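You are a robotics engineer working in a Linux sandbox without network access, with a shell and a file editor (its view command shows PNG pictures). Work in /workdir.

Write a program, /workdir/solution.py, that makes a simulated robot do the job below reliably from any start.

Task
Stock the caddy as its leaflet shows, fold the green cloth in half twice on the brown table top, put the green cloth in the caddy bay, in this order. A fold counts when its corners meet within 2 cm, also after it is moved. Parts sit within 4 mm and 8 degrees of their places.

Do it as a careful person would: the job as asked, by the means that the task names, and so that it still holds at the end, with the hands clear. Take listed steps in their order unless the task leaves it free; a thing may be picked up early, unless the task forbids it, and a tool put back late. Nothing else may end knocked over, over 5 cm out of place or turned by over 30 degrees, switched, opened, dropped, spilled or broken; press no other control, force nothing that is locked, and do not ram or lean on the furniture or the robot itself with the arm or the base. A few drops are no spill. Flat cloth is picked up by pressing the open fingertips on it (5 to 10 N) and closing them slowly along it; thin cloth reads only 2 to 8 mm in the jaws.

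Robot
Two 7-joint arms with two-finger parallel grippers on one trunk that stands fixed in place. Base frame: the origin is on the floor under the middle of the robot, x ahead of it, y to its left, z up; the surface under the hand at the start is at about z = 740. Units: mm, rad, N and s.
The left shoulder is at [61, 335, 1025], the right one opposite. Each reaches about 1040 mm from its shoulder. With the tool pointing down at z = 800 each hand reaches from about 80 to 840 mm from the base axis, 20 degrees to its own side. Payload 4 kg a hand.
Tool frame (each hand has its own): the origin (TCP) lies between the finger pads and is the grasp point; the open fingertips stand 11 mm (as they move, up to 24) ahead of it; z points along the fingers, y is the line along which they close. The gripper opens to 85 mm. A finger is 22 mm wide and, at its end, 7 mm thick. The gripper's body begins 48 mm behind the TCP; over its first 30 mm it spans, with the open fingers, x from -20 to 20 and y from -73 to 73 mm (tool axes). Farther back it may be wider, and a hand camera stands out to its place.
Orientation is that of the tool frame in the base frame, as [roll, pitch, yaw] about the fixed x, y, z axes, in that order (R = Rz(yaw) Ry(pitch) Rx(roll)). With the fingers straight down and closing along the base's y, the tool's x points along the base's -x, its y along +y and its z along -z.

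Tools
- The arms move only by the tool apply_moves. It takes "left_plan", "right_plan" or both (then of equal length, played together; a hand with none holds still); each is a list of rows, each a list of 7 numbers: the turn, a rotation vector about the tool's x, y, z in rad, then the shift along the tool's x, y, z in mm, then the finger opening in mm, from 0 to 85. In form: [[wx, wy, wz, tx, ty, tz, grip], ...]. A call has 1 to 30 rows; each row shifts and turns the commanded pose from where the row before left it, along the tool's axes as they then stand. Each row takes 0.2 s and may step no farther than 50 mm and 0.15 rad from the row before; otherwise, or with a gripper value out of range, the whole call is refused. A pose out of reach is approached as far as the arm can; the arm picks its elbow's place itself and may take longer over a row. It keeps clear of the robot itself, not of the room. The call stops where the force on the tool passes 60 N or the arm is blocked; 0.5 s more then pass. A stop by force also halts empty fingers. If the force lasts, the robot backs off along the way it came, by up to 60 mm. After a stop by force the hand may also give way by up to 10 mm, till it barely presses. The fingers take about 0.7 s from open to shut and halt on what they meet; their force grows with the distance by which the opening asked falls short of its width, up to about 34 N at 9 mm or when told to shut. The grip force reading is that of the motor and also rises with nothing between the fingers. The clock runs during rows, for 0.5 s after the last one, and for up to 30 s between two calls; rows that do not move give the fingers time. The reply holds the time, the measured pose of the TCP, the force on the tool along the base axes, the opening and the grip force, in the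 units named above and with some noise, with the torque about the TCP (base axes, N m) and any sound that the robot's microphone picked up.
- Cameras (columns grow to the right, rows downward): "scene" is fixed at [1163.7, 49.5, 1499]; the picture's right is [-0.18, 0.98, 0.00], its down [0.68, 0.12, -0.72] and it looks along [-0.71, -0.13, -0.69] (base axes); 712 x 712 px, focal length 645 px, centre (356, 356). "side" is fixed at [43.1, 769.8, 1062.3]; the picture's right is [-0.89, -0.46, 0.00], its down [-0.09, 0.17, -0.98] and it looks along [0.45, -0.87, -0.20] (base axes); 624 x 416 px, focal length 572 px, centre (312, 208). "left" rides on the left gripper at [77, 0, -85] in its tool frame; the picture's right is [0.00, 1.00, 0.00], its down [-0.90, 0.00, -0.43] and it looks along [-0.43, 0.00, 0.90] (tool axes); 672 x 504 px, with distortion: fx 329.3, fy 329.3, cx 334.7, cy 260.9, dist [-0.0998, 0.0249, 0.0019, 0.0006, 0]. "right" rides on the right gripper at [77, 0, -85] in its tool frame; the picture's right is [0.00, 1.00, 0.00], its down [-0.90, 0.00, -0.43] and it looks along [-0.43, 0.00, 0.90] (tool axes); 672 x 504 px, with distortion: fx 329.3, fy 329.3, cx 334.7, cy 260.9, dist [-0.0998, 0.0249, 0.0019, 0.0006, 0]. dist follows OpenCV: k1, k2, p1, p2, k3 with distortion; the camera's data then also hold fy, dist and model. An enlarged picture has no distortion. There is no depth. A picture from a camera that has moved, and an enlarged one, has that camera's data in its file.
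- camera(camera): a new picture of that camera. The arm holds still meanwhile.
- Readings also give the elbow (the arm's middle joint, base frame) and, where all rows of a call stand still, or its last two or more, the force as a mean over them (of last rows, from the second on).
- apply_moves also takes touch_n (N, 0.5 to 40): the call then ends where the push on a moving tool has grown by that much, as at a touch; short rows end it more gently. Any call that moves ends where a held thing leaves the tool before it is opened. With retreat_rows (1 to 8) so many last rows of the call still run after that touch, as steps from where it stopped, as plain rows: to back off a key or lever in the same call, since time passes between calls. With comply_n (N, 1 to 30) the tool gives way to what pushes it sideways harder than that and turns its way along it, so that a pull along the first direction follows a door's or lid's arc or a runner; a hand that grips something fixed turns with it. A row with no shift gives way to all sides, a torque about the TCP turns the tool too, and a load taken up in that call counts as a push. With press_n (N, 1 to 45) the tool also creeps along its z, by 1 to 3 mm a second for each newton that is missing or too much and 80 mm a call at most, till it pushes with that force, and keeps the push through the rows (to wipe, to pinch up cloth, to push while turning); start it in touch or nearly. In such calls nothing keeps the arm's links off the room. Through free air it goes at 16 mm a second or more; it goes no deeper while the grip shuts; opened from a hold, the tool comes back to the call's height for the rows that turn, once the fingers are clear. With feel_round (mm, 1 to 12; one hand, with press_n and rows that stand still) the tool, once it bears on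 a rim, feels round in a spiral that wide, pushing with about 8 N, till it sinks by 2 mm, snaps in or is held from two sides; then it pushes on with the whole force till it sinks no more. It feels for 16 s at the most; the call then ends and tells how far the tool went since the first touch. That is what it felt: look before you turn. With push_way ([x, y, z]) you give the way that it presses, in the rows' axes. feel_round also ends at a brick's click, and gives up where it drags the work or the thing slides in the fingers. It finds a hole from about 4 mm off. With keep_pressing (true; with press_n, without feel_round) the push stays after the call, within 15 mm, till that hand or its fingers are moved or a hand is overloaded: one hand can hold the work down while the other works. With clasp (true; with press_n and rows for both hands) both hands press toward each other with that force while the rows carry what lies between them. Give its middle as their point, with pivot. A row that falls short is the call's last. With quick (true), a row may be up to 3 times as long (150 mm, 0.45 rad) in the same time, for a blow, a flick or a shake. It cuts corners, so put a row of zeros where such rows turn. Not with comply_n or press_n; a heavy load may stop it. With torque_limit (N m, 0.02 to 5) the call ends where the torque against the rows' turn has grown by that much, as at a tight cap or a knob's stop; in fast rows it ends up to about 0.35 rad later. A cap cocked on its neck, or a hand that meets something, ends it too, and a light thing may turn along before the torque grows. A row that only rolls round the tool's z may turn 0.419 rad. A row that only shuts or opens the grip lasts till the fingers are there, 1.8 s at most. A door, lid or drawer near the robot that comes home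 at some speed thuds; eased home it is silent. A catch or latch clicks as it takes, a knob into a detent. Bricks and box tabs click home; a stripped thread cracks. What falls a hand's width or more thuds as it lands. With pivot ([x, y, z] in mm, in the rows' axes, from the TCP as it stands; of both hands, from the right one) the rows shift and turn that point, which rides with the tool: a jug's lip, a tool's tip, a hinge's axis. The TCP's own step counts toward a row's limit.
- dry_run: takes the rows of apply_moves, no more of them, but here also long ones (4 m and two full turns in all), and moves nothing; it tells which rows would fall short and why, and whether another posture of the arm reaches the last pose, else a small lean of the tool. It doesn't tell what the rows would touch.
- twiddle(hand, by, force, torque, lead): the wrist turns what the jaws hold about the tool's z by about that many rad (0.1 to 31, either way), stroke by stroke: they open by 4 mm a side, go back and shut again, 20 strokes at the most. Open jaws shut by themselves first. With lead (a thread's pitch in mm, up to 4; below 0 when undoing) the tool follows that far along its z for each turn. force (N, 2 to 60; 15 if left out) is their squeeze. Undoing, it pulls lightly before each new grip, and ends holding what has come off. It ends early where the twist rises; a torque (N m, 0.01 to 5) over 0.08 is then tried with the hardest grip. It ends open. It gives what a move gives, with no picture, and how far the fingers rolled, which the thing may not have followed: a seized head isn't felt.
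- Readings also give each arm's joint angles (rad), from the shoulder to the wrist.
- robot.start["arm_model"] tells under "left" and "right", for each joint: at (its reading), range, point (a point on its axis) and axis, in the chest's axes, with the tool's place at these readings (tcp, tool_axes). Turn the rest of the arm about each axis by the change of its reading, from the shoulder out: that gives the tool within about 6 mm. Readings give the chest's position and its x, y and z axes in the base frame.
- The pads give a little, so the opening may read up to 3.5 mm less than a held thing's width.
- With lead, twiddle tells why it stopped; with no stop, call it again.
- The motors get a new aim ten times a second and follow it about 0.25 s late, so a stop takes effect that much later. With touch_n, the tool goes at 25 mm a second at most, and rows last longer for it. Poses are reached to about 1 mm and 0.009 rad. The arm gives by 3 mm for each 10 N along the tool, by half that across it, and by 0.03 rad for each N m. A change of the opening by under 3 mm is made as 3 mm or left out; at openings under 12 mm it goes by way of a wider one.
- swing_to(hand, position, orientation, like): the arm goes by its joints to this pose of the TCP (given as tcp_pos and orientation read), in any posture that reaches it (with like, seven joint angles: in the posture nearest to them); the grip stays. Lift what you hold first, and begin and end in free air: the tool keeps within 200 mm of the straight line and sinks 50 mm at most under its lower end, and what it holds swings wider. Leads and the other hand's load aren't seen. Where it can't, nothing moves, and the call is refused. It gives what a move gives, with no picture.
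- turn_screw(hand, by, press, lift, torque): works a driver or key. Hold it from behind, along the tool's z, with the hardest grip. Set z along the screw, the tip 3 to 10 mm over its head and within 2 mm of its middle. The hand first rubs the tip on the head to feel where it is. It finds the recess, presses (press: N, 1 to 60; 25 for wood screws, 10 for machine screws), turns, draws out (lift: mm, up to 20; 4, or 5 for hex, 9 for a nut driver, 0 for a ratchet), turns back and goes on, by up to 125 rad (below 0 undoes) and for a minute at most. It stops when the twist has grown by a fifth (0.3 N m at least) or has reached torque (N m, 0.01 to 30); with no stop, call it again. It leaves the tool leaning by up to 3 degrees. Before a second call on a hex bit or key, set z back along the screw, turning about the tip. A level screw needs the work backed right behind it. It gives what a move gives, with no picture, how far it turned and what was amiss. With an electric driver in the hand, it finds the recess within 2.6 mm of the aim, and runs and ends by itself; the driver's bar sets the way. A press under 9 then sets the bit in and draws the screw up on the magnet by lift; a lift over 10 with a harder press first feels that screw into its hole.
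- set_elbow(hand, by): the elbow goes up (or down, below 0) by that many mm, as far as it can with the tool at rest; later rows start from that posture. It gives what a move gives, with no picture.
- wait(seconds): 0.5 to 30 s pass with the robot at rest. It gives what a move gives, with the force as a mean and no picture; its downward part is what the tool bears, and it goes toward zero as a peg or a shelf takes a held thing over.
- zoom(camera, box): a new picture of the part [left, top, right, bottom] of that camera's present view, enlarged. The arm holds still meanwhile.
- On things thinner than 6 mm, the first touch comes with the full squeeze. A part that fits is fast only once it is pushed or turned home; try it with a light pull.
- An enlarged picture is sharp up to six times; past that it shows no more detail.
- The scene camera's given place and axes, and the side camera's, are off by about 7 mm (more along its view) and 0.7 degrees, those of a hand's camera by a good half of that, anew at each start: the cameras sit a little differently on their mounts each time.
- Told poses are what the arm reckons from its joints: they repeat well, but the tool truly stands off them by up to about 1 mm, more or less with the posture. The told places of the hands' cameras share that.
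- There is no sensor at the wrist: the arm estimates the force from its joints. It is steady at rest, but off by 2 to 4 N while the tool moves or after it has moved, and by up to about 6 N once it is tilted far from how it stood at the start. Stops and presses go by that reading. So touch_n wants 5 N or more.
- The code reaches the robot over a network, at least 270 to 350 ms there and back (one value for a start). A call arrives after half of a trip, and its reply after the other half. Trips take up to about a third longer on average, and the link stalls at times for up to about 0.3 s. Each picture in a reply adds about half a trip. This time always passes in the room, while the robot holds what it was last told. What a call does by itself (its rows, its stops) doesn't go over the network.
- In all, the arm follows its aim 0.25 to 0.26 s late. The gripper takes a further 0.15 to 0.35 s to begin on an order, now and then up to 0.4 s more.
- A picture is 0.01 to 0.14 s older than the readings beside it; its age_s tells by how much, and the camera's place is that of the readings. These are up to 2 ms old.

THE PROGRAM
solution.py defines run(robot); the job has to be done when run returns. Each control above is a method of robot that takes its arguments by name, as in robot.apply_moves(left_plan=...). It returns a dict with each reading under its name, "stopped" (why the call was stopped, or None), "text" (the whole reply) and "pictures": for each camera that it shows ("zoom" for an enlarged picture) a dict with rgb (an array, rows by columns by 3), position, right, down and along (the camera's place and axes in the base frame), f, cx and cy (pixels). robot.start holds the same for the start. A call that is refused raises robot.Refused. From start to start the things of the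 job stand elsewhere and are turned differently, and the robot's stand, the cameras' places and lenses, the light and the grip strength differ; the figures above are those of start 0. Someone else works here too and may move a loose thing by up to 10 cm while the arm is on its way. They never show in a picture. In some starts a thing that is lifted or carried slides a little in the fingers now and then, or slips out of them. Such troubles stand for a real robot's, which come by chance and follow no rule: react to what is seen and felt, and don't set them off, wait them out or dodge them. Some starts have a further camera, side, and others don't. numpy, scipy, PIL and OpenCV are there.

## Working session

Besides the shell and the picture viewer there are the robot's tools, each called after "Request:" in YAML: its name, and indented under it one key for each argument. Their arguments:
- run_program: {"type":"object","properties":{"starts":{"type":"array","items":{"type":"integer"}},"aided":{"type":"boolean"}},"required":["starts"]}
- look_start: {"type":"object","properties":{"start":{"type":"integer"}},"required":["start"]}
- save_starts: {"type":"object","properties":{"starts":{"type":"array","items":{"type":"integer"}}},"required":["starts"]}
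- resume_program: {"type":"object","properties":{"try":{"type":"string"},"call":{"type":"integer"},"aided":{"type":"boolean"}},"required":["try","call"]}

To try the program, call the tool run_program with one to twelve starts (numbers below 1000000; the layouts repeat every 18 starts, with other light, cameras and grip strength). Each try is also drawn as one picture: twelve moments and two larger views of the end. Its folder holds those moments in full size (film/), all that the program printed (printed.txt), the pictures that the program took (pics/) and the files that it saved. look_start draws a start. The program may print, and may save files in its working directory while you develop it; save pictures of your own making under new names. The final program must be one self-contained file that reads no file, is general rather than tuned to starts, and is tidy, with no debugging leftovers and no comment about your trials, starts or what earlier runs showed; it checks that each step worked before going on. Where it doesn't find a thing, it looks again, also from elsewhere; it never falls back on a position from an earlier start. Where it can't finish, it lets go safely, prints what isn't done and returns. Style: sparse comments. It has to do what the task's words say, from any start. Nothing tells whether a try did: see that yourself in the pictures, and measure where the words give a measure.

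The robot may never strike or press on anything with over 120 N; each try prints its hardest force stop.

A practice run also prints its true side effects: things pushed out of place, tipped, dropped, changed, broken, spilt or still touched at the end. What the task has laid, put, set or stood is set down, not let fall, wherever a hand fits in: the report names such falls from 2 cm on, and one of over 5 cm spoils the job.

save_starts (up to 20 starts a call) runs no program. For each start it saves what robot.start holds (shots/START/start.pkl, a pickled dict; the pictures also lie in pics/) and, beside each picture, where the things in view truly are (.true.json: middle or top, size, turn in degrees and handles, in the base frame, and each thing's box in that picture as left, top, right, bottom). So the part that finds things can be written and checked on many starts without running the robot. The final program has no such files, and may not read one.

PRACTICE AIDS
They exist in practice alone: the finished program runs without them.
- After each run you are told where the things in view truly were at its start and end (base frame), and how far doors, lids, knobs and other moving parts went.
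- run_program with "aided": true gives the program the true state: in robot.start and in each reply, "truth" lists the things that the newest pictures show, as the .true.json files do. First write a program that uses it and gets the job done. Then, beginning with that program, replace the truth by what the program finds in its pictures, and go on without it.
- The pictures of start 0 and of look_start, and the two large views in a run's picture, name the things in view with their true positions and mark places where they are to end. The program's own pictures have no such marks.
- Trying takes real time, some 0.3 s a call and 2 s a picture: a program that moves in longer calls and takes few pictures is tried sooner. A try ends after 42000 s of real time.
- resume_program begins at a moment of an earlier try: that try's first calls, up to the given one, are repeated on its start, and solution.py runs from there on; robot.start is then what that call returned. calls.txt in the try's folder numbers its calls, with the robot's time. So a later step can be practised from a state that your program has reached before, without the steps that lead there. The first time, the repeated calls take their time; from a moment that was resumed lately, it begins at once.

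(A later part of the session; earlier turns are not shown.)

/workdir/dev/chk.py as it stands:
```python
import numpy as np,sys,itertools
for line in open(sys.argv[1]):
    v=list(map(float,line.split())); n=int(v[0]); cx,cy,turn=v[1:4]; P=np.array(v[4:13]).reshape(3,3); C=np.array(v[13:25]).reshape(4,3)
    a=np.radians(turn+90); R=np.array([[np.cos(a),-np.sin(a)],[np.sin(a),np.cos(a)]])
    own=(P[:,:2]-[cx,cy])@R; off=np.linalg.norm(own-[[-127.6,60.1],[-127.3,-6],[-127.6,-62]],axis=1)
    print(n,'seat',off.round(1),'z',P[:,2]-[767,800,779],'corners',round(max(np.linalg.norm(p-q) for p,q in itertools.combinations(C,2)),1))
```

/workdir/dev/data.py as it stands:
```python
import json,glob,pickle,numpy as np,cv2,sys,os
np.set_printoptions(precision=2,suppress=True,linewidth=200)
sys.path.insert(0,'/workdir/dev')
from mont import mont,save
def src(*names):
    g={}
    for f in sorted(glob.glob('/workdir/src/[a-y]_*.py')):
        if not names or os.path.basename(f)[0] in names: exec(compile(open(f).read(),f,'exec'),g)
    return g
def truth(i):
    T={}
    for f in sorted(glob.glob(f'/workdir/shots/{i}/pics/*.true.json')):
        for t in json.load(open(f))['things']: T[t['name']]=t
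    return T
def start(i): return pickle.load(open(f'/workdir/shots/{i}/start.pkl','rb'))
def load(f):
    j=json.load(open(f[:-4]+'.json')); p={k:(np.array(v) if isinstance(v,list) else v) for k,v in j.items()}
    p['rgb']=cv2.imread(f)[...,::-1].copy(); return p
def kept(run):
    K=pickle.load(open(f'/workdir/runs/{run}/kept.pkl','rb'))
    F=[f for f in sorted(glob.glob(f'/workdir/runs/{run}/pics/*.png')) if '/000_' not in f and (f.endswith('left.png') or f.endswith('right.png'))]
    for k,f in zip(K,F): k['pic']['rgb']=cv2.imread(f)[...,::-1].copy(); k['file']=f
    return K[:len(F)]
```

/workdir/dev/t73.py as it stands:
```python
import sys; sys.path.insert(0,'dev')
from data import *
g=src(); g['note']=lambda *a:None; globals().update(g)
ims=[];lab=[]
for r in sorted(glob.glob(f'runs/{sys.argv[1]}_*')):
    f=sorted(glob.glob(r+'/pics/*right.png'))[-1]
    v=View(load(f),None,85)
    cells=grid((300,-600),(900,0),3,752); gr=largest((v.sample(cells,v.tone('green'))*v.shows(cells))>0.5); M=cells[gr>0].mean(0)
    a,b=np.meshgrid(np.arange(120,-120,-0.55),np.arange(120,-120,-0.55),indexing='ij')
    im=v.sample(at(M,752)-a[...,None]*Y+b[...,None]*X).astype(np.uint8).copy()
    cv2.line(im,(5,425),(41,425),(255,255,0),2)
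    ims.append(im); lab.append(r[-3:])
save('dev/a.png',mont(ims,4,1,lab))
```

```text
truly, at the end (base frame, mm): blue caddy middle [586.0, -272.0, 773.0], turned 98.0 degrees; filler tub middle [720.0, -313.0, 767.0], turned 44.0 degrees; roller sleeve middle [711.0, -248.0, 800.0], turned 163.0 degrees; stain bottle middle [704.0, -193.0, 779.0], turned 2.0 degrees; green cloth middle [568.0, -282.0, 754.0], its own corners [[638.0, -188.0, 750.0], [630.0, -193.0, 752.0], [636.0, -193.0, 747.0], [631.0, -193.0, 749.0]], 27% lying open; brown table top top [730.0, 275.0, 740.0], turned -90.0 degrees; caddy bay top [551.0, -276.0, 746.0], turned 98.0 degrees; white mailer right front ear middle [455.0, 510.0, 741.0], turned to -0.0 degrees (shut 90.0, open 0.0); white mailer front wall middle [454.0, 620.0, 741.0], turned to 0.0 degrees (shut 90.0, open 0.0); white mailer right wall top middle [540.0, 469.0, 741.0], turned to 0.0 degrees (shut 90.0, open 0.0); white mailer right outer wall middle [540.0, 502.0, 741.0], turned to -0.0 degrees (shut 90.0, open 0.0); white mailer right inner wall middle [540.0, 437.0, 741.0], turned to 0.0 degrees (shut 90.0, open 0.0); white mailer middle [540.0, 620.0, 741.0], turned -90.0 degrees; white mailer right back ear middle [624.0, 510.0, 741.0], turned to 0.0 degrees (shut 90.0, open 0.0); white mailer back wall middle [626.0, 620.0, 741.0], turned to -0.0 degrees (shut 90.0, open 0.0); white mailer right lid wing middle [711.0, 522.0, 741.0], turned to 0.0 degrees (shut 90.0, open 0.0)
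truly, parts that move: white mailer right inner wall turns from 90 (shut) to 0 (open) degrees: 0 at the start, 0 to 0 on the way, 0 at the end; white mailer right wall top turns from 90 (shut) to 0 (open) degrees: 0 at the start, 0 to 0 on the way, 0 at the end; white mailer right outer wall turns from 90 (shut) to 0 (open) degrees: -0 at the start, -0 to -0 on the way, -0 at the end; white mailer right front ear turns from 90 (shut) to 0 (open) degrees: -0 at the start, -0 to -0 on the way, -0 at the end; white mailer front wall turns from 90 (shut) to 0 (open) degrees: 0 at the start, 0 to 0 on the way, 0 at the end; white mailer right back ear turns from 90 (shut) to 0 (open) degrees: 0 at the start, 0 to 0 on the way, 0 at the end; white mailer back wall turns from 90 (shut) to 0 (open) degrees: -0 at the start, -0 to -0 on the way, -0 at the end; white mailer right lid wing turns from 90 (shut) to 0 (open) degrees: 0 at the start, 0 to 0 on the way, 0 at the end

start 490: the program ran to its end; ended at 351 s after 153 calls; force stops 0; side effects: none; picture: runs/054_start490/film.png
truly, at the start (base frame, mm): blue caddy middle [513.0, -364.0, 773.0], turned -91.0 degrees; filler tub middle [706.0, -125.0, 761.0], turned 80.0 degrees; roller sleeve middle [653.0, -205.0, 778.0], turned -27.0 degrees; stain bottle middle [496.0, -170.0, 773.0], turned 81.0 degrees; green cloth middle [586.0, 98.0, 741.0], its own corners [[415.0, -83.0, 741.0], [719.0, -98.0, 741.0], [746.0, 266.0, 741.0], [441.0, 281.0, 741.0]], 100% lying open; brown table top top [680.0, 175.0, 740.0], turned -90.0 degrees; caddy bay top [548.0, -364.0, 746.0], turned -91.0 degrees; white mailer right inner wall middle [490.0, 337.0, 741.0], turned to 0.0 degrees (shut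 90.0, open 0.0); white mailer right wall top middle [490.0, 369.0, 741.0], turned to 0.0 degrees (shut 90.0, open 0.0)
truly, at the end (base frame, mm): blue caddy middle [513.0, -364.0, 773.0], turned -91.0 degrees; filler tub middle [386.0, -302.0, 767.0], turned -101.0 degrees; roller sleeve middle [385.0, -368.0, 800.0], turned -153.0 degrees; stain bottle middle [384.0, -423.0, 779.0], turned 131.0 degrees; green cloth middle [556.0, -368.0, 755.0], its own corners [[645.0, -293.0, 747.0], [633.0, -297.0, 753.0], [636.0, -294.0, 747.0], [632.0, -293.0, 748.0]], 23% lying open; brown table top top [680.0, 175.0, 740.0], turned -90.0 degrees; caddy bay top [548.0, -364.0, 746.0], turned -91.0 degrees; white mailer front wall middle [404.0, 520.0, 741.0], turned to 0.0 degrees (shut 90.0, open 0.0); white mailer right front ear middle [405.0, 410.0, 741.0], turned to -0.0 degrees (shut 90.0, open 0.0); white mailer middle [490.0, 520.0, 741.0], turned -90.0 degrees; white mailer right outer wall middle [490.0, 402.0, 741.0], turned to -0.0 degrees (shut 90.0, open 0.0); white mailer left front ear middle [405.0, 630.0, 741.0], turned to -0.0 degrees (shut 90.0, open 0.0); white mailer right wall top middle [490.0, 369.0, 741.0], turned to 0.0 degrees (shut 90.0, open 0.0); white mailer right inner wall middle [490.0, 337.0, 741.0], turned to 0.0 degrees (shut 90.0, open 0.0); white mailer left outer wall middle [490.0, 638.0, 741.0], turned to -0.0 degrees (shut 90.0, open 0.0); white mailer back wall middle [576.0, 520.0, 741.0], turned to -0.0 degrees (shut 90.0, open 0.0)
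truly, parts that move: white mailer right inner wall turns from 90 (shut) to 0 (open) degrees: 0 at the start, 0 to 0 on the way, 0 at the end; white mailer right wall top turns from 90 (shut) to 0 (open) degrees: 0 at the start, 0 to 0 on the way, 0 at the end; white mailer front wall turns from 90 (shut) to 0 (open) degrees: 0 at the start, 0 to 0 on the way, 0 at the end; white mailer right front ear turns from 90 (shut) to 0 (open) degrees: -0 at the start, -0 to -0 on the way, -0 at the end; white mailer right outer wall turns from 90 (shut) to 0 (open) degrees: -0 at the start, -0 to -0 on the way, -0 at the end; white mailer back wall turns from 90 (shut) to 0 (open) degrees: -0 at the start, -0 to -0 on the way, -0 at the end; white mailer right back ear turns from 90 (shut) to 0 (open) degrees: 0 at the start, 0 to 0 on the way, 0 at the end; white mailer left back ear turns from 90 (shut) to 0 (open) degrees: 0 at the start, 0 to 0 on the way, 0 at the end

start 491: the program ran to its end; ended at 298 s after 132 calls; force stops 0; side effects: none; picture: runs/054_start491/film.png
truly, at the start (base frame, mm): blue caddy middle [610.0, -221.0, 773.0], turned -94.0 degrees; filler tub middle [632.0, -48.0, 761.0], turned -83.0 degrees; roller sleeve middle [514.0, -35.0, 778.0], turned -174.0 degrees; stain bottle middle [711.0, -20.0, 773.0], turned -94.0 degrees; green cloth middle [572.0, 241.0, 741.0], its own corners [[412.0, 51.0, 741.0], [717.0, 53.0, 741.0], [723.0, 418.0, 741.0], [418.0, 415.0, 741.0]], 100% lying open; brown table top top [730.0, 325.0, 740.0], turned -90.0 degrees; caddy bay top [645.0, -223.0, 746.0], turned -94.0 degrees
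truly, at the end (base frame, mm): blue caddy middle [610.0, -221.0, 773.0], turned -94.0 degrees; filler tub middle [487.0, -152.0, 767.0], turned -139.0 degrees; roller sleeve middle [483.0, -219.0, 800.0], turned 175.0 degrees; stain bottle middle [479.0, -274.0, 779.0], turned -38.0 degrees; green cloth middle [655.0, -236.0, 755.0], its own corners [[747.0, -161.0, 747.0], [738.0, -165.0, 752.0], [737.0, -164.0, 747.0], [735.0, -167.0, 749.0]], 25% lying open; brown table top top [730.0, 325.0, 740.0], turned -90.0 degrees; caddy bay top [645.0, -223.0, 746.0], turned -94.0 degrees; white mailer right front ear middle [455.0, 560.0, 741.0], turned to -0.0 degrees (shut 90.0, open 0.0); white mailer right inner wall middle [540.0, 487.0, 741.0], turned to 0.0 degrees (shut 90.0, open 0.0); white mailer right wall top middle [540.0, 519.0, 741.0], turned to 0.0 degrees (shut 90.0, open 0.0); white mailer right outer wall middle [540.0, 552.0, 741.0], turned to -0.0 degrees (shut 90.0, open 0.0); white mailer front wall middle [454.0, 670.0, 741.0], turned to 0.0 degrees (shut 90.0, open 0.0); white mailer middle [540.0, 670.0, 741.0], turned -90.0 degrees; white mailer right back ear middle [624.0, 560.0, 741.0], turned to 0.0 degrees (shut 90.0, open 0.0); white mailer left front ear middle [455.0, 780.0, 741.0], turned to -0.0 degrees (shut 90.0, open 0.0); white mailer back wall middle [626.0, 670.0, 741.0], turned to -0.0 degrees (shut 90.0, open 0.0)
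truly, parts that move: white mailer right front ear turns from 90 (shut) to 0 (open) degrees: -0 at the start, -0 to -0 on the way, -0 at the end; white mailer right inner wall turns from 90 (shut) to 0 (open) degrees: 0 at the start, 0 to 0 on the way, 0 at the end; white mailer right wall top turns from 90 (shut) to 0 (open) degrees: 0 at the start, 0 to 0 on the way, 0 at the end; white mailer right outer wall turns from 90 (shut) to 0 (open) degrees: -0 at the start, -0 to -0 on the way, -0 at the end; white mailer front wall turns from 90 (shut) to 0 (open) degrees: 0 at the start, 0 to 0 on the way, 0 at the end; white mailer right back ear turns from 90 (shut) to 0 (open) degrees: 0 at the start, 0 to 0 on the way, 0 at the end; white mailer left front ear turns from 90 (shut) to 0 (open) degrees: -0 at the start, -0 to -0 on the way, -0 at the end; white mailer back wall turns from 90 (shut) to 0 (open) degrees: -0 at the start, -0 to -0 on the way, -0 at the end

start 492: the program ran to its end; ended at 328 s after 148 calls; force stops 0; side effects: none; picture: runs/054_start492/film.png
truly, at the start (base frame, mm): blue caddy middle [521.0, -358.0, 773.0], turned -84.0 degrees; filler tub middle [379.0, -185.0, 761.0], turned -3.0 degrees; roller sleeve middle [668.0, -192.0, 778.0], turned 33.0 degrees; stain bottle middle [540.0, -196.0, 773.0], turned -97.0 degrees; green cloth middle [526.0, 93.0, 741.0], its own corners [[371.0, -101.0, 741.0], [676.0, -91.0, 741.0], [672.0, 274.0, 741.0], [367.0, 264.0, 741.0]], 100% lying open; brown table top top [680.0, 175.0, 740.0], turned -90.0 degrees; caddy bay top [556.0, -354.0, 746.0], turned -84.0 degrees; white mailer right inner wall middle [490.0, 337.0, 741.0], turned to 0.0 degrees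 (shut 90.0, open 0.0)
truly, at the end (base frame, mm): blue caddy middle [522.0, -357.0, 773.0], turned -84.0 degrees; filler tub middle [389.0, -313.0, 767.0], turned -44.0 degrees; roller sleeve middle [396.0, -377.0, 800.0], turned -109.0 degrees; stain bottle middle [402.0, -434.0, 779.0], turned -89.0 degrees; green cloth middle [567.0, -360.0, 756.0], its own corners [[637.0, -265.0, 747.0], [633.0, -275.0, 751.0], [629.0, -272.0, 747.0], [625.0, -273.0, 749.0]], 24% lying open; brown table top top [680.0, 175.0, 740.0], turned -90.0 degrees; caddy bay top [557.0, -354.0, 746.0], turned -84.0 degrees; white mailer front wall middle [404.0, 520.0, 741.0], turned to 0.0 degrees (shut 90.0, open 0.0); white mailer right front ear middle [405.0, 410.0, 741.0], turned to -0.0 degrees (shut 90.0, open 0.0); white mailer middle [490.0, 520.0, 741.0], turned -90.0 degrees; white mailer right outer wall middle [490.0, 402.0, 741.0], turned to -0.0 degrees (shut 90.0, open 0.0); white mailer left front ear middle [405.0, 630.0, 741.0], turned to -0.0 degrees (shut 90.0, open 0.0); white mailer right wall top middle [490.0, 369.0, 741.0], turned to 0.0 degrees (shut 90.0, open 0.0); white mailer right inner wall middle [490.0, 337.0, 741.0], turned to 0.0 degrees (shut 90.0, open 0.0); white mailer left outer wall middle [490.0, 638.0, 741.0], turned to -0.0 degrees (shut 90.0, open 0.0); white mailer back wall middle [576.0, 520.0, 741.0], turned to -0.0 degrees (shut 90.0, open 0.0)
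truly, parts that move: white mailer right inner wall turns from 90 (shut) to 0 (open) degrees: 0 at the start, 0 to 0 on the way, 0 at the end; white mailer front wall turns from 90 (shut) to 0 (open) degrees: 0 at the start, 0 to 0 on the way, 0 at the end; white mailer right front ear turns from 90 (shut) to 0 (open) degrees: -0 at the start, -0 to -0 on the way, -0 at the end; white mailer right outer wall turns from 90 (shut) to 0 (open) degrees: -0 at the start, -0 to -0 on the way, -0 at the end; white mailer left front ear turns from 90 (shut) to 0 (open) degrees: -0 at the start, -0 to -0 on the way, -0 at the end; white mailer right wall top turns from 90 (shut) to 0 (open) degrees: 0 at the start, 0 to 0 on the way, 0 at the end; white mailer left outer wall turns from 90 (shut) to 0 (open) degrees: -0 at the start, -0 to -0 on the way, -0 at the end; white mailer back wall turns from 90 (shut) to 0 (open) degrees: -0 at the start, -0 to -0 on the way, -0 at the end

start 493: the program ran to its end; ended at 295 s after 132 calls; force stops 0; side effects: none; picture: runs/054_start493/film.png
truly, at the start (base frame, mm): blue caddy middle [538.0, -224.0, 773.0], turned -89.0 degrees; filler tub middle [614.0, -35.0, 761.0], turned -85.0 degrees; roller sleeve middle [734.0, -25.0, 778.0], turned 23.0 degrees; stain bottle middle [514.0, -86.0, 773.0], turned -84.0 degrees; green cloth middle [544.0, 197.0, 741.0], its own corners [[389.0, 3.0, 741.0], [694.0, 13.0, 741.0], [690.0, 377.0, 741.0], [386.0, 368.0, 741.0]], 100% lying open; brown table top top [680.0, 325.0, 740.0], turned -90.0 degrees; caddy bay top [573.0, -223.0, 746.0], turned -89.0 degrees; white mailer right inner wall middle [490.0, 487.0, 741.0], turned to 0.0 degrees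 (shut 90.0, open 0.0); white mailer right wall top middle [490.0, 519.0, 741.0], turned to 0.0 degrees (shut 90.0, open 0.0); white mailer right outer wall middle [490.0, 552.0, 741.0], turned to -0.0 degrees (shut 90.0, open 0.0); leaflet middle [873.0, 107.0, 873.0], turned -91.0 degrees; white mailer right back ear middle [574.0, 560.0, 741.0], turned to 0.0 degrees (shut 90.0, open 0.0); white mailer right front ear middle [405.0, 560.0, 741.0], turned to -0.0 degrees (shut 90.0, open 0.0)
truly, at the end (base frame, mm): blue caddy middle [538.0, -224.0, 773.0], turned -89.0 degrees; filler tub middle [409.0, -167.0, 767.0], turned -92.0 degrees; roller sleeve middle [411.0, -233.0, 800.0], turned 25.0 degrees; stain bottle middle [413.0, -289.0, 779.0], turned -82.0 degrees; green cloth middle [580.0, -231.0, 754.0], its own corners [[663.0, -144.0, 747.0], [654.0, -149.0, 751.0], [652.0, -148.0, 747.0], [646.0, -150.0, 749.0]], 26% lying open; brown table top top [680.0, 325.0, 740.0], turned -90.0 degrees; caddy bay top [573.0, -223.0, 746.0], turned -89.0 degrees; white mailer right front ear middle [405.0, 560.0, 741.0], turned to -0.0 degrees (shut 90.0, open 0.0); white mailer right inner wall middle [490.0, 487.0, 741.0], turned to 0.0 degrees (shut 90.0, open 0.0); white mailer right wall top middle [490.0, 519.0, 741.0], turned to 0.0 degrees (shut 90.0, open 0.0); white mailer right outer wall middle [490.0, 552.0, 741.0], turned to -0.0 degrees (shut 90.0, open 0.0); white mailer front wall middle [404.0, 670.0, 741.0], turned to 0.0 degrees (shut 90.0, open 0.0); white mailer right back ear middle [574.0, 560.0, 741.0], turned to 0.0 degrees (shut 90.0, open 0.0); white mailer middle [490.0, 670.0, 741.0], turned -90.0 degrees; white mailer back wall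 middle [576.0, 670.0, 741.0], turned to -0.0 degrees (shut 90.0, open 0.0); white mailer right lid wing middle [661.0, 572.0, 741.0], turned to 0.0 degrees (shut 90.0, open 0.0)
truly, parts that move: white mailer right inner wall turns from 90 (shut) to 0 (open) degrees: 0 at the start, 0 to 0 on the way, 0 at the end; white mailer right wall top turns from 90 (shut) to 0 (open) degrees: 0 at the start, 0 to 0 on the way, 0 at the end; white mailer right outer wall turns from 90 (shut) to 0 (open) degrees: -0 at the start, -0 to -0 on the way, -0 at the end; white mailer right back ear turns from 90 (shut) to 0 (open) degrees: 0 at the start, 0 to 0 on the way, 0 at the end; white mailer right front ear turns from 90 (shut) to 0 (open) degrees: -0 at the start, -0 to -0 on the way, -0 at the end; white mailer front wall turns from 90 (shut) to 0 (open) degrees: 0 at the start, 0 to 0 on the way, 0 at the end; white mailer back wall turns from 90 (shut) to 0 (open) degrees: -0 at the start, -0 to -0 on the way, -0 at the end; white mailer right lid wing turns from 90 (shut) to 0 (open) degrees: 0 at the start, 0 to 0 on the way, 0 at the end

start 494: the program ran to its end; ended at 317 s after 132 calls; force stops 0; side effects: none; picture: runs/054_start494/film.png
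truly, at the start (base frame, mm): blue caddy middle [557.0, -333.0, 773.0], turned -90.0 degrees; filler tub middle [455.0, -171.0, 761.0], turned -71.0 degrees; roller sleeve middle [569.0, -161.0, 778.0], turned -18.0 degrees; stain bottle middle [690.0, -114.0, 773.0], turned -45.0 degrees; green cloth middle [534.0, 130.0, 741.0], its own corners [[397.0, -77.0, 741.0], [700.0, -40.0, 741.0], [663.0, 323.0, 741.0], [361.0, 286.0, 741.0]], 100% lying open; brown table top top [680.0, 225.0, 740.0], turned -90.0 degrees; caddy bay top [592.0, -333.0, 746.0], turned -90.0 degrees; white mailer right inner wall middle [490.0, 387.0, 741.0], turned to 0.0 degrees (shut 90.0, open 0.0)
truly, at the end (base frame, mm): blue caddy middle [557.0, -333.0, 773.0], turned -90.0 degrees; filler tub middle [430.0, -273.0, 767.0], turned -123.0 degrees; roller sleeve middle [429.0, -339.0, 800.0], turned -34.0 degrees; stain bottle middle [429.0, -395.0, 779.0], turned -90.0 degrees; green cloth middle [598.0, -339.0, 753.0], its own corners [[688.0, -257.0, 747.0], [678.0, -264.0, 751.0], [678.0, -261.0, 747.0], [672.0, -262.0, 749.0]], 26% lying open; brown table top top [680.0, 225.0, 740.0], turned -90.0 degrees; caddy bay top [592.0, -333.0, 746.0], turned -90.0 degrees; white mailer right front ear middle [405.0, 460.0, 741.0], turned to -0.0 degrees (shut 90.0, open 0.0); white mailer front wall middle [404.0, 570.0, 741.0], turned to 0.0 degrees (shut 90.0, open 0.0); white mailer right outer wall middle [490.0, 452.0, 741.0], turned to -0.0 degrees (shut 90.0, open 0.0); white mailer middle [490.0, 570.0, 741.0], turned -90.0 degrees; white mailer right inner wall middle [490.0, 387.0, 741.0], turned to 0.0 degrees (shut 90.0, open 0.0); white mailer right back ear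 middle [574.0, 460.0, 741.0], turned to 0.0 degrees (shut 90.0, open 0.0); white mailer left front ear middle [405.0, 680.0, 741.0], turned to -0.0 degrees (shut 90.0, open 0.0); white mailer back wall middle [576.0, 570.0, 741.0], turned to -0.0 degrees (shut 90.0, open 0.0); white mailer left outer wall middle [490.0, 688.0, 741.0], turned to -0.0 degrees (shut 90.0, open 0.0)
truly, parts that move: white mailer right inner wall turns from 90 (shut) to 0 (open) degrees: 0 at the start, 0 to 0 on the way, 0 at the end; white mailer right front ear turns from 90 (shut) to 0 (open) degrees: -0 at the start, -0 to -0 on the way, -0 at the end; white mailer front wall turns from 90 (shut) to 0 (open) degrees: 0 at the start, 0 to 0 on the way, 0 at the end; white mailer right outer wall turns from 90 (shut) to 0 (open) degrees: -0 at the start, -0 to -0 on the way, -0 at the end; white mailer right wall top turns from 90 (shut) to 0 (open) degrees: 0 at the start, 0 to 0 on the way, 0 at the end; white mailer right back ear turns from 90 (shut) to 0 (open) degrees: 0 at the start, 0 to 0 on the way, 0 at the end; white mailer left front ear turns from 90 (shut) to 0 (open) degrees: -0 at the start, -0 to -0 on the way, -0 at the end; white mailer back wall turns from 90 (shut) to 0 (open) degrees: -0 at the start, -0 to -0 on the way, -0 at the end

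start 495: the program ran to its end; ended at 614 s after 296 calls; force stops 0; side effects: none; picture: runs/054_start495/film.png
truly, at the start (base frame, mm): blue caddy middle [604.0, -321.0, 773.0], turned -92.0 degrees; filler tub middle [782.0, -122.0, 761.0], turned 38.0 degrees; roller sleeve middle [479.0, -118.0, 778.0], turned 3.0 degrees; stain bottle middle [594.0, -117.0, 773.0], turned 131.0 degrees; green cloth middle [594.0, 123.0, 741.0], its own corners [[485.0, -100.0, 741.0], [780.0, -24.0, 741.0], [697.0, 331.0, 741.0], [402.0, 255.0, 741.0]], 100% lying open; brown table top top [730.0, 225.0, 740.0], turned -90.0 degrees; caddy bay top [639.0, -322.0, 746.0], turned -92.0 degrees; white mailer right inner wall middle [540.0, 387.0, 741.0], turned to 0.0 degrees (shut 90.0, open 0.0); white mailer right wall top middle [540.0, 419.0, 741.0], turned to 0.0 degrees (shut 90.0, open 0.0); white mailer right outer wall middle [540.0, 452.0, 741.0], turned to -0.0 degrees (shut 90.0, open 0.0); white mailer right front ear middle [455.0, 460.0, 741.0], turned to -0.0 degrees (shut 90.0, open 0.0); white mailer right back ear middle [624.0, 460.0, 741.0], turned to 0.0 degrees (shut 90.0, open 0.0)
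truly, at the end (base frame, mm): blue caddy middle [603.0, -321.0, 773.0], turned -92.0 degrees; filler tub middle [477.0, -258.0, 767.0], turned 96.0 degrees; roller sleeve middle [475.0, -323.0, 800.0], turned -34.0 degrees; stain bottle middle [473.0, -379.0, 779.0], turned -173.0 degrees; green cloth middle [646.0, -332.0, 756.0], its own corners [[735.0, -256.0, 747.0], [725.0, -260.0, 751.0], [722.0, -253.0, 747.0], [718.0, -256.0, 749.0]], 25% lying open; brown table top top [730.0, 225.0, 740.0], turned -90.0 degrees; caddy bay top [638.0, -322.0, 746.0], turned -92.0 degrees; white mailer right front ear middle [455.0, 460.0, 741.0], turned to -0.0 degrees (shut 90.0, open 0.0); white mailer front wall middle [454.0, 570.0, 741.0], turned to 0.0 degrees (shut 90.0, open 0.0); white mailer right outer wall middle [540.0, 452.0, 741.0], turned to -0.0 degrees (shut 90.0, open 0.0); white mailer right wall top middle [540.0, 419.0, 741.0], turned to 0.0 degrees (shut 90.0, open 0.0); white mailer middle [540.0, 570.0, 741.0], turned -90.0 degrees; white mailer right inner wall middle [540.0, 387.0, 741.0], turned to 0.0 degrees (shut 90.0, open 0.0); white mailer right back ear middle [624.0, 460.0, 741.0], turned to 0.0 degrees (shut 90.0, open 0.0); white mailer back wall middle [626.0, 570.0, 741.0], turned to -0.0 degrees (shut 90.0, open 0.0); white mailer right lid wing middle [711.0, 472.0, 741.0], turned to 0.0 degrees (shut 90.0, open 0.0)
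truly, parts that move: white mailer right inner wall turns from 90 (shut) to 0 (open) degrees: 0 at the start, 0 to 0 on the way, 0 at the end; white mailer right wall top turns from 90 (shut) to 0 (open) degrees: 0 at the start, 0 to 0 on the way, 0 at the end; white mailer right outer wall turns from 90 (shut) to 0 (open) degrees: -0 at the start, -0 to -0 on the way, -0 at the end; white mailer right front ear turns from 90 (shut) to 0 (open) degrees: -0 at the start, -0 to -0 on the way, -0 at the end; white mailer right back ear turns from 90 (shut) to 0 (open) degrees: 0 at the start, 0 to 0 on the way, 0 at the end; white mailer front wall turns from 90 (shut) to 0 (open) degrees: 0 at the start, 0 to 0 on the way, 0 at the end; white mailer back wall turns from 90 (shut) to 0 (open) degrees: -0 at the start, -0 to -0 on the way, -0 at the end; white mailer left back ear turns from 90 (shut) to 0 (open) degrees: 0 at the start, 0 to 0 on the way, 0 at the end

start 496: the program ran to its end; ended at 341 s after 148 calls; force stops 0; side effects: none; picture: runs/054_start496/film.png
truly, at the start (base frame, mm): blue caddy middle [553.0, -318.0, 773.0], turned -89.0 degrees; filler tub middle [372.0, -129.0, 761.0], turned 5.0 degrees; roller sleeve middle [582.0, -113.0, 778.0], turned -75.0 degrees; stain bottle middle [433.0, -138.0, 773.0], turned -106.0 degrees; green cloth middle [544.0, 156.0, 741.0], its own corners [[371.0, -24.0, 741.0], [676.0, -41.0, 741.0], [705.0, 323.0, 741.0], [400.0, 340.0, 741.0]], 100% lying open; brown table top top [680.0, 225.0, 740.0], turned -90.0 degrees; caddy bay top [588.0, -318.0, 746.0], turned -89.0 degrees; white mailer right inner wall middle [490.0, 387.0, 741.0], turned to 0.0 degrees (shut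 90.0, open 0.0); leaflet middle [871.0, -110.0, 873.0], turned -82.0 degrees; white mailer right wall top middle [490.0, 419.0, 741.0], turned to 0.0 degrees (shut 90.0, open 0.0)
truly, at the end (base frame, mm): blue caddy middle [553.0, -319.0, 773.0], turned -88.0 degrees; filler tub middle [424.0, -261.0, 767.0], turned -137.0 degrees; roller sleeve middle [425.0, -329.0, 800.0], turned -106.0 degrees; stain bottle middle [426.0, -384.0, 779.0], turned -67.0 degrees; green cloth middle [595.0, -322.0, 753.0], its own corners [[684.0, -240.0, 747.0], [673.0, -245.0, 751.0], [671.0, -244.0, 747.0], [665.0, -244.0, 749.0]], 26% lying open; brown table top top [680.0, 225.0, 740.0], turned -90.0 degrees; caddy bay top [588.0, -318.0, 746.0], turned -88.0 degrees; white mailer right front ear middle [405.0, 460.0, 741.0], turned to -0.0 degrees (shut 90.0, open 0.0); white mailer front wall middle [404.0, 570.0, 741.0], turned to 0.0 degrees (shut 90.0, open 0.0); white mailer right outer wall middle [490.0, 452.0, 741.0], turned to -0.0 degrees (shut 90.0, open 0.0); white mailer right wall top middle [490.0, 419.0, 741.0], turned to 0.0 degrees (shut 90.0, open 0.0); white mailer middle [490.0, 570.0, 741.0], turned -90.0 degrees; white mailer right inner wall middle [490.0, 387.0, 741.0], turned to 0.0 degrees (shut 90.0, open 0.0); white mailer right back ear middle [574.0, 460.0, 741.0], turned to 0.0 degrees (shut 90.0, open 0.0); white mailer left front ear middle [405.0, 680.0, 741.0], turned to -0.0 degrees (shut 90.0, open 0.0); white mailer back wall middle [576.0, 570.0, 741.0], turned to -0.0 degrees (shut 90.0, open 0.0)
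truly, parts that move: white mailer right inner wall turns from 90 (shut) to 0 (open) degrees: 0 at the start, 0 to 0 on the way, 0 at the end; white mailer right wall top turns from 90 (shut) to 0 (open) degrees: 0 at the start, 0 to 0 on the way, 0 at the end; white mailer right front ear turns from 90 (shut) to 0 (open) degrees: -0 at the start, -0 to -0 on the way, -0 at the end; white mailer front wall turns from 90 (shut) to 0 (open) degrees: 0 at the start, 0 to 0 on the way, 0 at the end; white mailer right outer wall turns from 90 (shut) to 0 (open) degrees: -0 at the start, -0 to -0 on the way, -0 at the end; white mailer right back ear turns from 90 (shut) to 0 (open) degrees: 0 at the start, 0 to 0 on the way, 0 at the end; white mailer left front ear turns from 90 (shut) to 0 (open) degrees: -0 at the start, -0 to -0 on the way, -0 at the end; white mailer back wall turns from 90 (shut) to 0 (open) degrees: -0 at the start, -0 to -0 on the way, -0 at the end

start 497: the program ran to its end; ended at 311 s after 132 calls; force stops 0; side effects: none; picture: runs/054_start497/film.png
truly, at the start (base frame, mm): blue caddy middle [550.0, -361.0, 773.0], turned -89.0 degrees; filler tub middle [467.0, -205.0, 761.0], turned -88.0 degrees; roller sleeve middle [606.0, -198.0, 778.0], turned -101.0 degrees; stain bottle middle [400.0, -214.0, 773.0], turned 140.0 degrees; green cloth middle [550.0, 95.0, 741.0], its own corners [[424.0, -119.0, 741.0], [724.0, -66.0, 741.0], [670.0, 294.0, 741.0], [369.0, 242.0, 741.0]], 100% lying open; brown table top top [680.0, 175.0, 740.0], turned -90.0 degrees; caddy bay top [585.0, -360.0, 746.0], turned -89.0 degrees; leaflet middle [874.0, -163.0, 873.0], turned -93.0 degrees
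truly, at the end (base frame, mm): blue caddy middle [550.0, -361.0, 773.0], turned -89.0 degrees; filler tub middle [422.0, -303.0, 767.0], turned -156.0 degrees; roller sleeve middle [423.0, -369.0, 800.0], turned -113.0 degrees; stain bottle middle [423.0, -426.0, 779.0], turned 164.0 degrees; green cloth middle [597.0, -368.0, 756.0], its own corners [[676.0, -281.0, 747.0], [668.0, -289.0, 752.0], [664.0, -286.0, 747.0], [658.0, -287.0, 749.0]], 23% lying open; brown table top top [680.0, 175.0, 740.0], turned -90.0 degrees; caddy bay top [585.0, -360.0, 746.0], turned -89.0 degrees; white mailer front wall middle [404.0, 520.0, 741.0], turned to 0.0 degrees (shut 90.0, open 0.0); white mailer right front ear middle [405.0, 410.0, 741.0], turned to -0.0 degrees (shut 90.0, open 0.0); white mailer middle [490.0, 520.0, 741.0], turned -90.0 degrees; white mailer right outer wall middle [490.0, 402.0, 741.0], turned to -0.0 degrees (shut 90.0, open 0.0); white mailer right wall top middle [490.0, 369.0, 741.0], turned to 0.0 degrees (shut 90.0, open 0.0); white mailer right inner wall middle [490.0, 337.0, 741.0], turned to 0.0 degrees (shut 90.0, open 0.0); white mailer back wall middle [576.0, 520.0, 741.0], turned to -0.0 degrees (shut 90.0, open 0.0); white mailer right back ear middle [575.0, 410.0, 741.0], turned to 0.0 degrees (shut 90.0, open 0.0); white mailer lid middle [660.0, 520.0, 741.0], turned to -0.0 degrees (shut 90.0, open 0.0)
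truly, parts that move: white mailer front wall turns from 90 (shut) to 0 (open) degrees: 0 at the start, 0 to 0 on the way, 0 at the end; white mailer right front ear turns from 90 (shut) to 0 (open) degrees: -0 at the start, -0 to -0 on the way, -0 at the end; white mailer right outer wall turns from 90 (shut) to 0 (open) degrees: -0 at the start, -0 to -0 on the way, -0 at the end; white mailer right wall top turns from 90 (shut) to 0 (open) degrees: 0 at the start, 0 to 0 on the way, 0 at the end; white mailer right inner wall turns from 90 (shut) to 0 (open) degrees: 0 at the start, 0 to 0 on the way, 0 at the end; white mailer back wall turns from 90 (shut) to 0 (open) degrees: -0 at the start, -0 to -0 on the way, -0 at the end; white mailer right back ear turns from 90 (shut) to 0 (open) degrees: 0 at the start, 0 to 0 on the way, 0 at the end; white mailer lid turns from 90 (shut) to 0 (open) degrees: -0 at the start, -0 to -0 on the way, -0 at the end
```

```bash
cd /workdir; cat > dev/r054.txt <<'E'
486 570 -309 -90 442 -249 767 443 -315 800 444 -372 779 701 -233 747 693 -238 752 692 -233 747 687 -234 749
487 617 -215 -86 485 -164 767 490 -231 800 495 -286 779 744 -140 750 733 -145 752 738 -135 747 737 -137 749
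488 559 -338 86 683 -405 767 686 -340 800 690 -284 779 628 -272 748 617 -273 752 620 -272 747 614 -271 748
489 586 -272 98 720 -313 767 711 -248 800 704 -193 779 638 -188 750 630 -193 752 636 -193 747 631 -193 749
490 513 -364 -91 386 -302 767 385 -368 800 384 -423 779 645 -293 747 633 -297 753 636 -294 747 632 -293 748
491 610 -221 -94 487 -152 767 483 -219 800 479 -274 779 747 -161 747 738 -165 752 737 -164 747 735 -167 749
492 522 -357 -84 389 -313 767 396 -377 800 402 -434 779 637 -265 747 633 -275 751 629 -272 747 625 -273 749
493 538 -224 -89 409 -167 767 411 -233 800 413 -289 779 663 -144 747 654 -149 751 652 -148 747 646 -150 749
494 557 -333 -90 430 -273 767 429 -339 800 429 -395 779 688 -257 747 678 -264 751 678 -261 747 672 -262 749
495 603 -321 -92 477 -258 767 475 -323 800 473 -379 779 735 -256 747 725 -260 751 722 -253 747 718 -256 749
496 553 -319 -88 424 -261 767 425 -329 800 426 -384 779 684 -240 747 673 -245 751 671 -244 747 665 -244 749
497 550 -361 -89 422 -303 767 423 -369 800 423 -426 779 676 -281 747 668 -289 752 664 -286 747 658 -287 749
E
python3 dev/chk.py dev/r054.txt; cat runs/054_*/printed.txt; python3 dev/t73.py 054; grep -n "stopped\|left the tool" runs/054_*/calls.txt | cut -c1-200 | head -30
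```

```text
486 seat [0.4 0.3 1.9] z [0. 0. 0.] corners 14.2
487 seat [0.5 1.2 1. ] z [0. 0. 0.] corners 12.2
488 seat [2.1 1.  1.2] z [0. 0. 0.] corners 14.0
489 seat [1.  0.4 0.3] z [0. 0. 0.] corners 9.6
490 seat [0.6 0.7 0.8] z [0. 0. 0.] corners 14.0
491 seat [0.2 1.  0.6] z [0. 0. 0.] corners 13.6
492 seat [2.4 0.7 2. ] z [0. 0. 0.] corners 14.6
493 seat [0.9 0.8 1.7] z [0. 0. 0.] corners 18.1
494 seat [0.6 0.7 0.4] z [0. 0. 0.] corners 16.9
495 seat [1.6 0.7 0.6] z [0. 0. 0.] corners 17.1
496 seat [2.5 1.1 2.2] z [0. 0. 0.] corners 19.5
497 seat [0.6 0.3 0.9] z [0. 0. 0.] corners 19.1
```

View /workdir/dev/a.png

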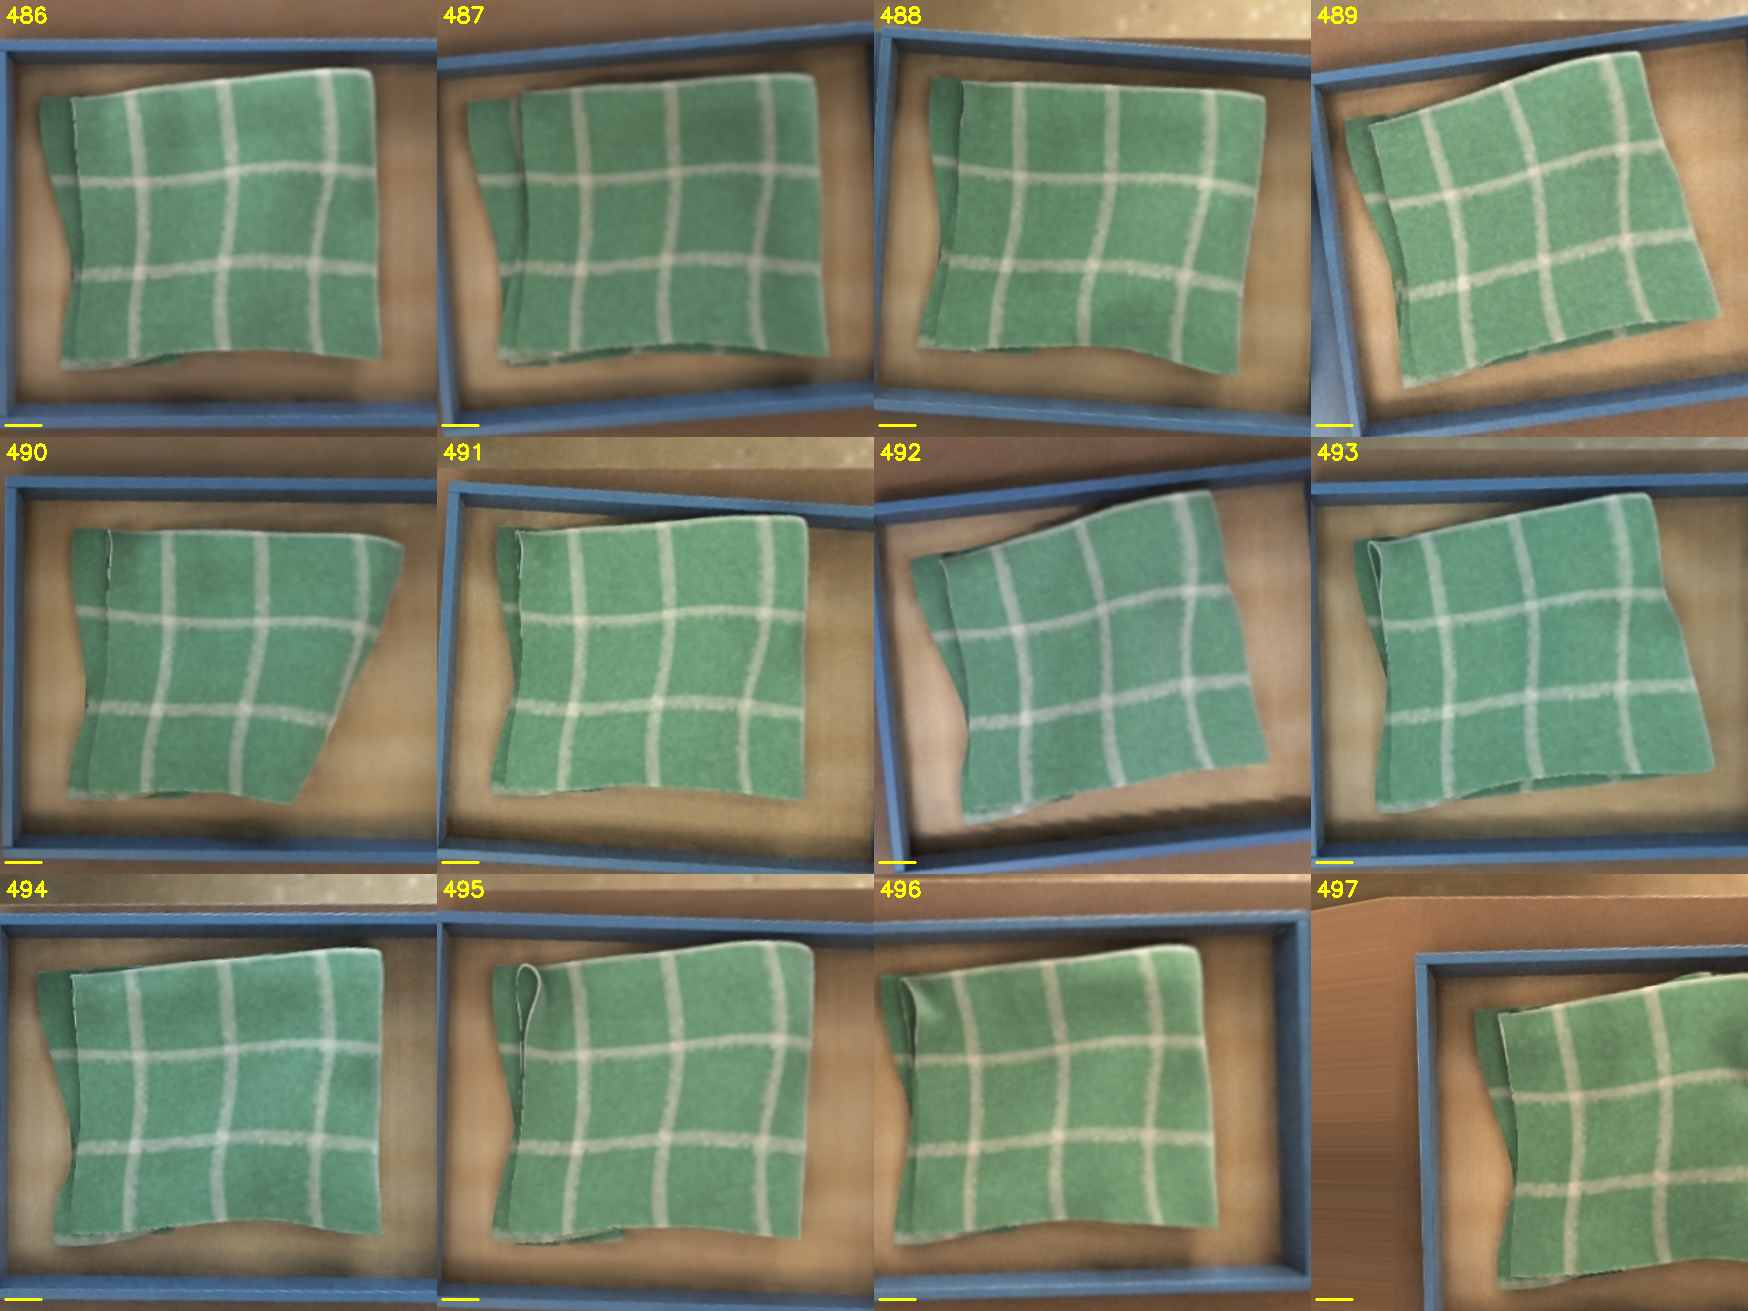

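```bash
cd /workdir; cat runs/054_start495/calls.txt | cut -c1-150 | awk 'NR>=10 && NR<=215' | grep -v "camera" | cut -c1-110 | head -150; ls runs/054_start495/pics | wc -l
```

```text
11 35.2 s apply_moves
13 36.8 s apply_moves
14 39.1 s apply_moves
15 41.5 s apply_moves
17 45.1 s apply_moves
18 46.7 s apply_moves
19 49.6 s apply_moves
21 53.8 s apply_moves
23 57.9 s apply_moves
25 61.5 s apply_moves
27 63.3 s apply_moves
29 64.9 s apply_moves
30 67.7 s apply_moves
31 69.9 s apply_moves
33 72.3 s apply_moves
34 74.0 s apply_moves
35 76.2 s apply_moves
37 80.4 s apply_moves
39 84.6 s apply_moves
41 91.2 s apply_moves
43 93.0 s apply_moves
45 94.6 s apply_moves
46 97.6 s apply_moves
47 98.6 s apply_moves
48 101.0 s apply_moves
50 105.2 s apply_moves
52 109.3 s apply_moves
54 116.1 s apply_moves
56 118.0 s apply_moves
58 119.6 s apply_moves
59 122.5 s apply_moves
60 123.6 s apply_moves
61 126.0 s apply_moves
63 130.2 s apply_moves
65 134.4 s apply_moves
67 138.7 s apply_moves
68 142.1 s apply_moves
69 145.8 s apply_moves
70 147.8 s apply_moves
71 149.9 s apply_moves
73 154.1 s apply_moves
75 158.3 s apply_moves
77 161.7 s apply_moves
79 163.6 s apply_moves
81 165.2 s apply_moves
82 168.2 s apply_moves
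83 169.2 s apply_moves
84 171.8 s apply_moves
86 175.9 s apply_moves
88 180.1 s apply_moves
90 187.8 s apply_moves
92 189.6 s apply_moves
94 191.3 s apply_moves
95 194.3 s apply_moves
96 195.3 s apply_moves
97 197.9 s apply_moves
99 202.0 s apply_moves
101 206.3 s apply_moves
103 210.8 s apply_moves
104 214.0 s apply_moves
105 217.7 s apply_moves
106 219.3 s apply_moves
107 221.3 s apply_moves
109 225.6 s apply_moves
111 229.7 s apply_moves
113 235.7 s apply_moves
115 237.6 s apply_moves
117 239.2 s apply_moves
118 242.1 s apply_moves
119 244.6 s apply_moves
121 250.9 s apply_moves
122 251.9 s apply_moves
123 254.2 s apply_moves
124 255.7 s apply_moves
125 256.7 s apply_moves
126 258.2 s apply_moves
127 260.4 s apply_moves
129 264.6 s apply_moves
131 268.8 s apply_moves
133 273.9 s apply_moves
135 275.7 s apply_moves
137 277.3 s apply_moves
138 280.2 s apply_moves
139 282.2 s apply_moves
141 288.3 s apply_moves
142 289.3 s apply_moves
143 291.8 s apply_moves
144 293.2 s apply_moves
145 294.3 s apply_moves
146 295.7 s apply_moves
147 298.1 s apply_moves
149 302.4 s apply_moves
151 306.6 s apply_moves
153 315.1 s apply_moves
155 317.1 s apply_moves
157 318.7 s apply_moves
158 321.8 s apply_moves
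159 324.3 s apply_moves
161 330.5 s apply_moves
162 331.5 s apply_moves
163 334.0 s apply_moves
164 335.5 s apply_moves
165 336.5 s apply_moves
166 337.9 s apply_moves
167 340.6 s apply_moves
169 344.8 s apply_moves
171 348.9 s apply_moves
173 354.0 s apply_moves
175 355.8 s apply_moves
177 357.5 s apply_moves
178 359.8 s apply_moves
179 362.3 s apply_moves
181 366.4 s apply_moves
183 368.1 s apply_moves
184 370.1 s apply_moves
185 371.5 s apply_moves
186 372.7 s apply_moves
188 376.3 s apply_moves
190 377.9 s apply_moves
192 379.5 s apply_moves
193 382.4 s apply_moves
194 384.8 s apply_moves
196 388.8 s apply_moves
198 390.4 s apply_moves
199 394.1 s apply_moves
200 395.7 s apply_moves
201 397.0 s apply_moves
203 400.4 s apply_moves
205 402.8 s apply_moves
207 404.5 s apply_moves
208 407.7 s apply_moves
209 410.3 s apply_moves
211 415.0 s apply_moves
213 416.7 s apply_moves
214 418.8 s apply_moves
215 420.3 s apply_moves
190
```

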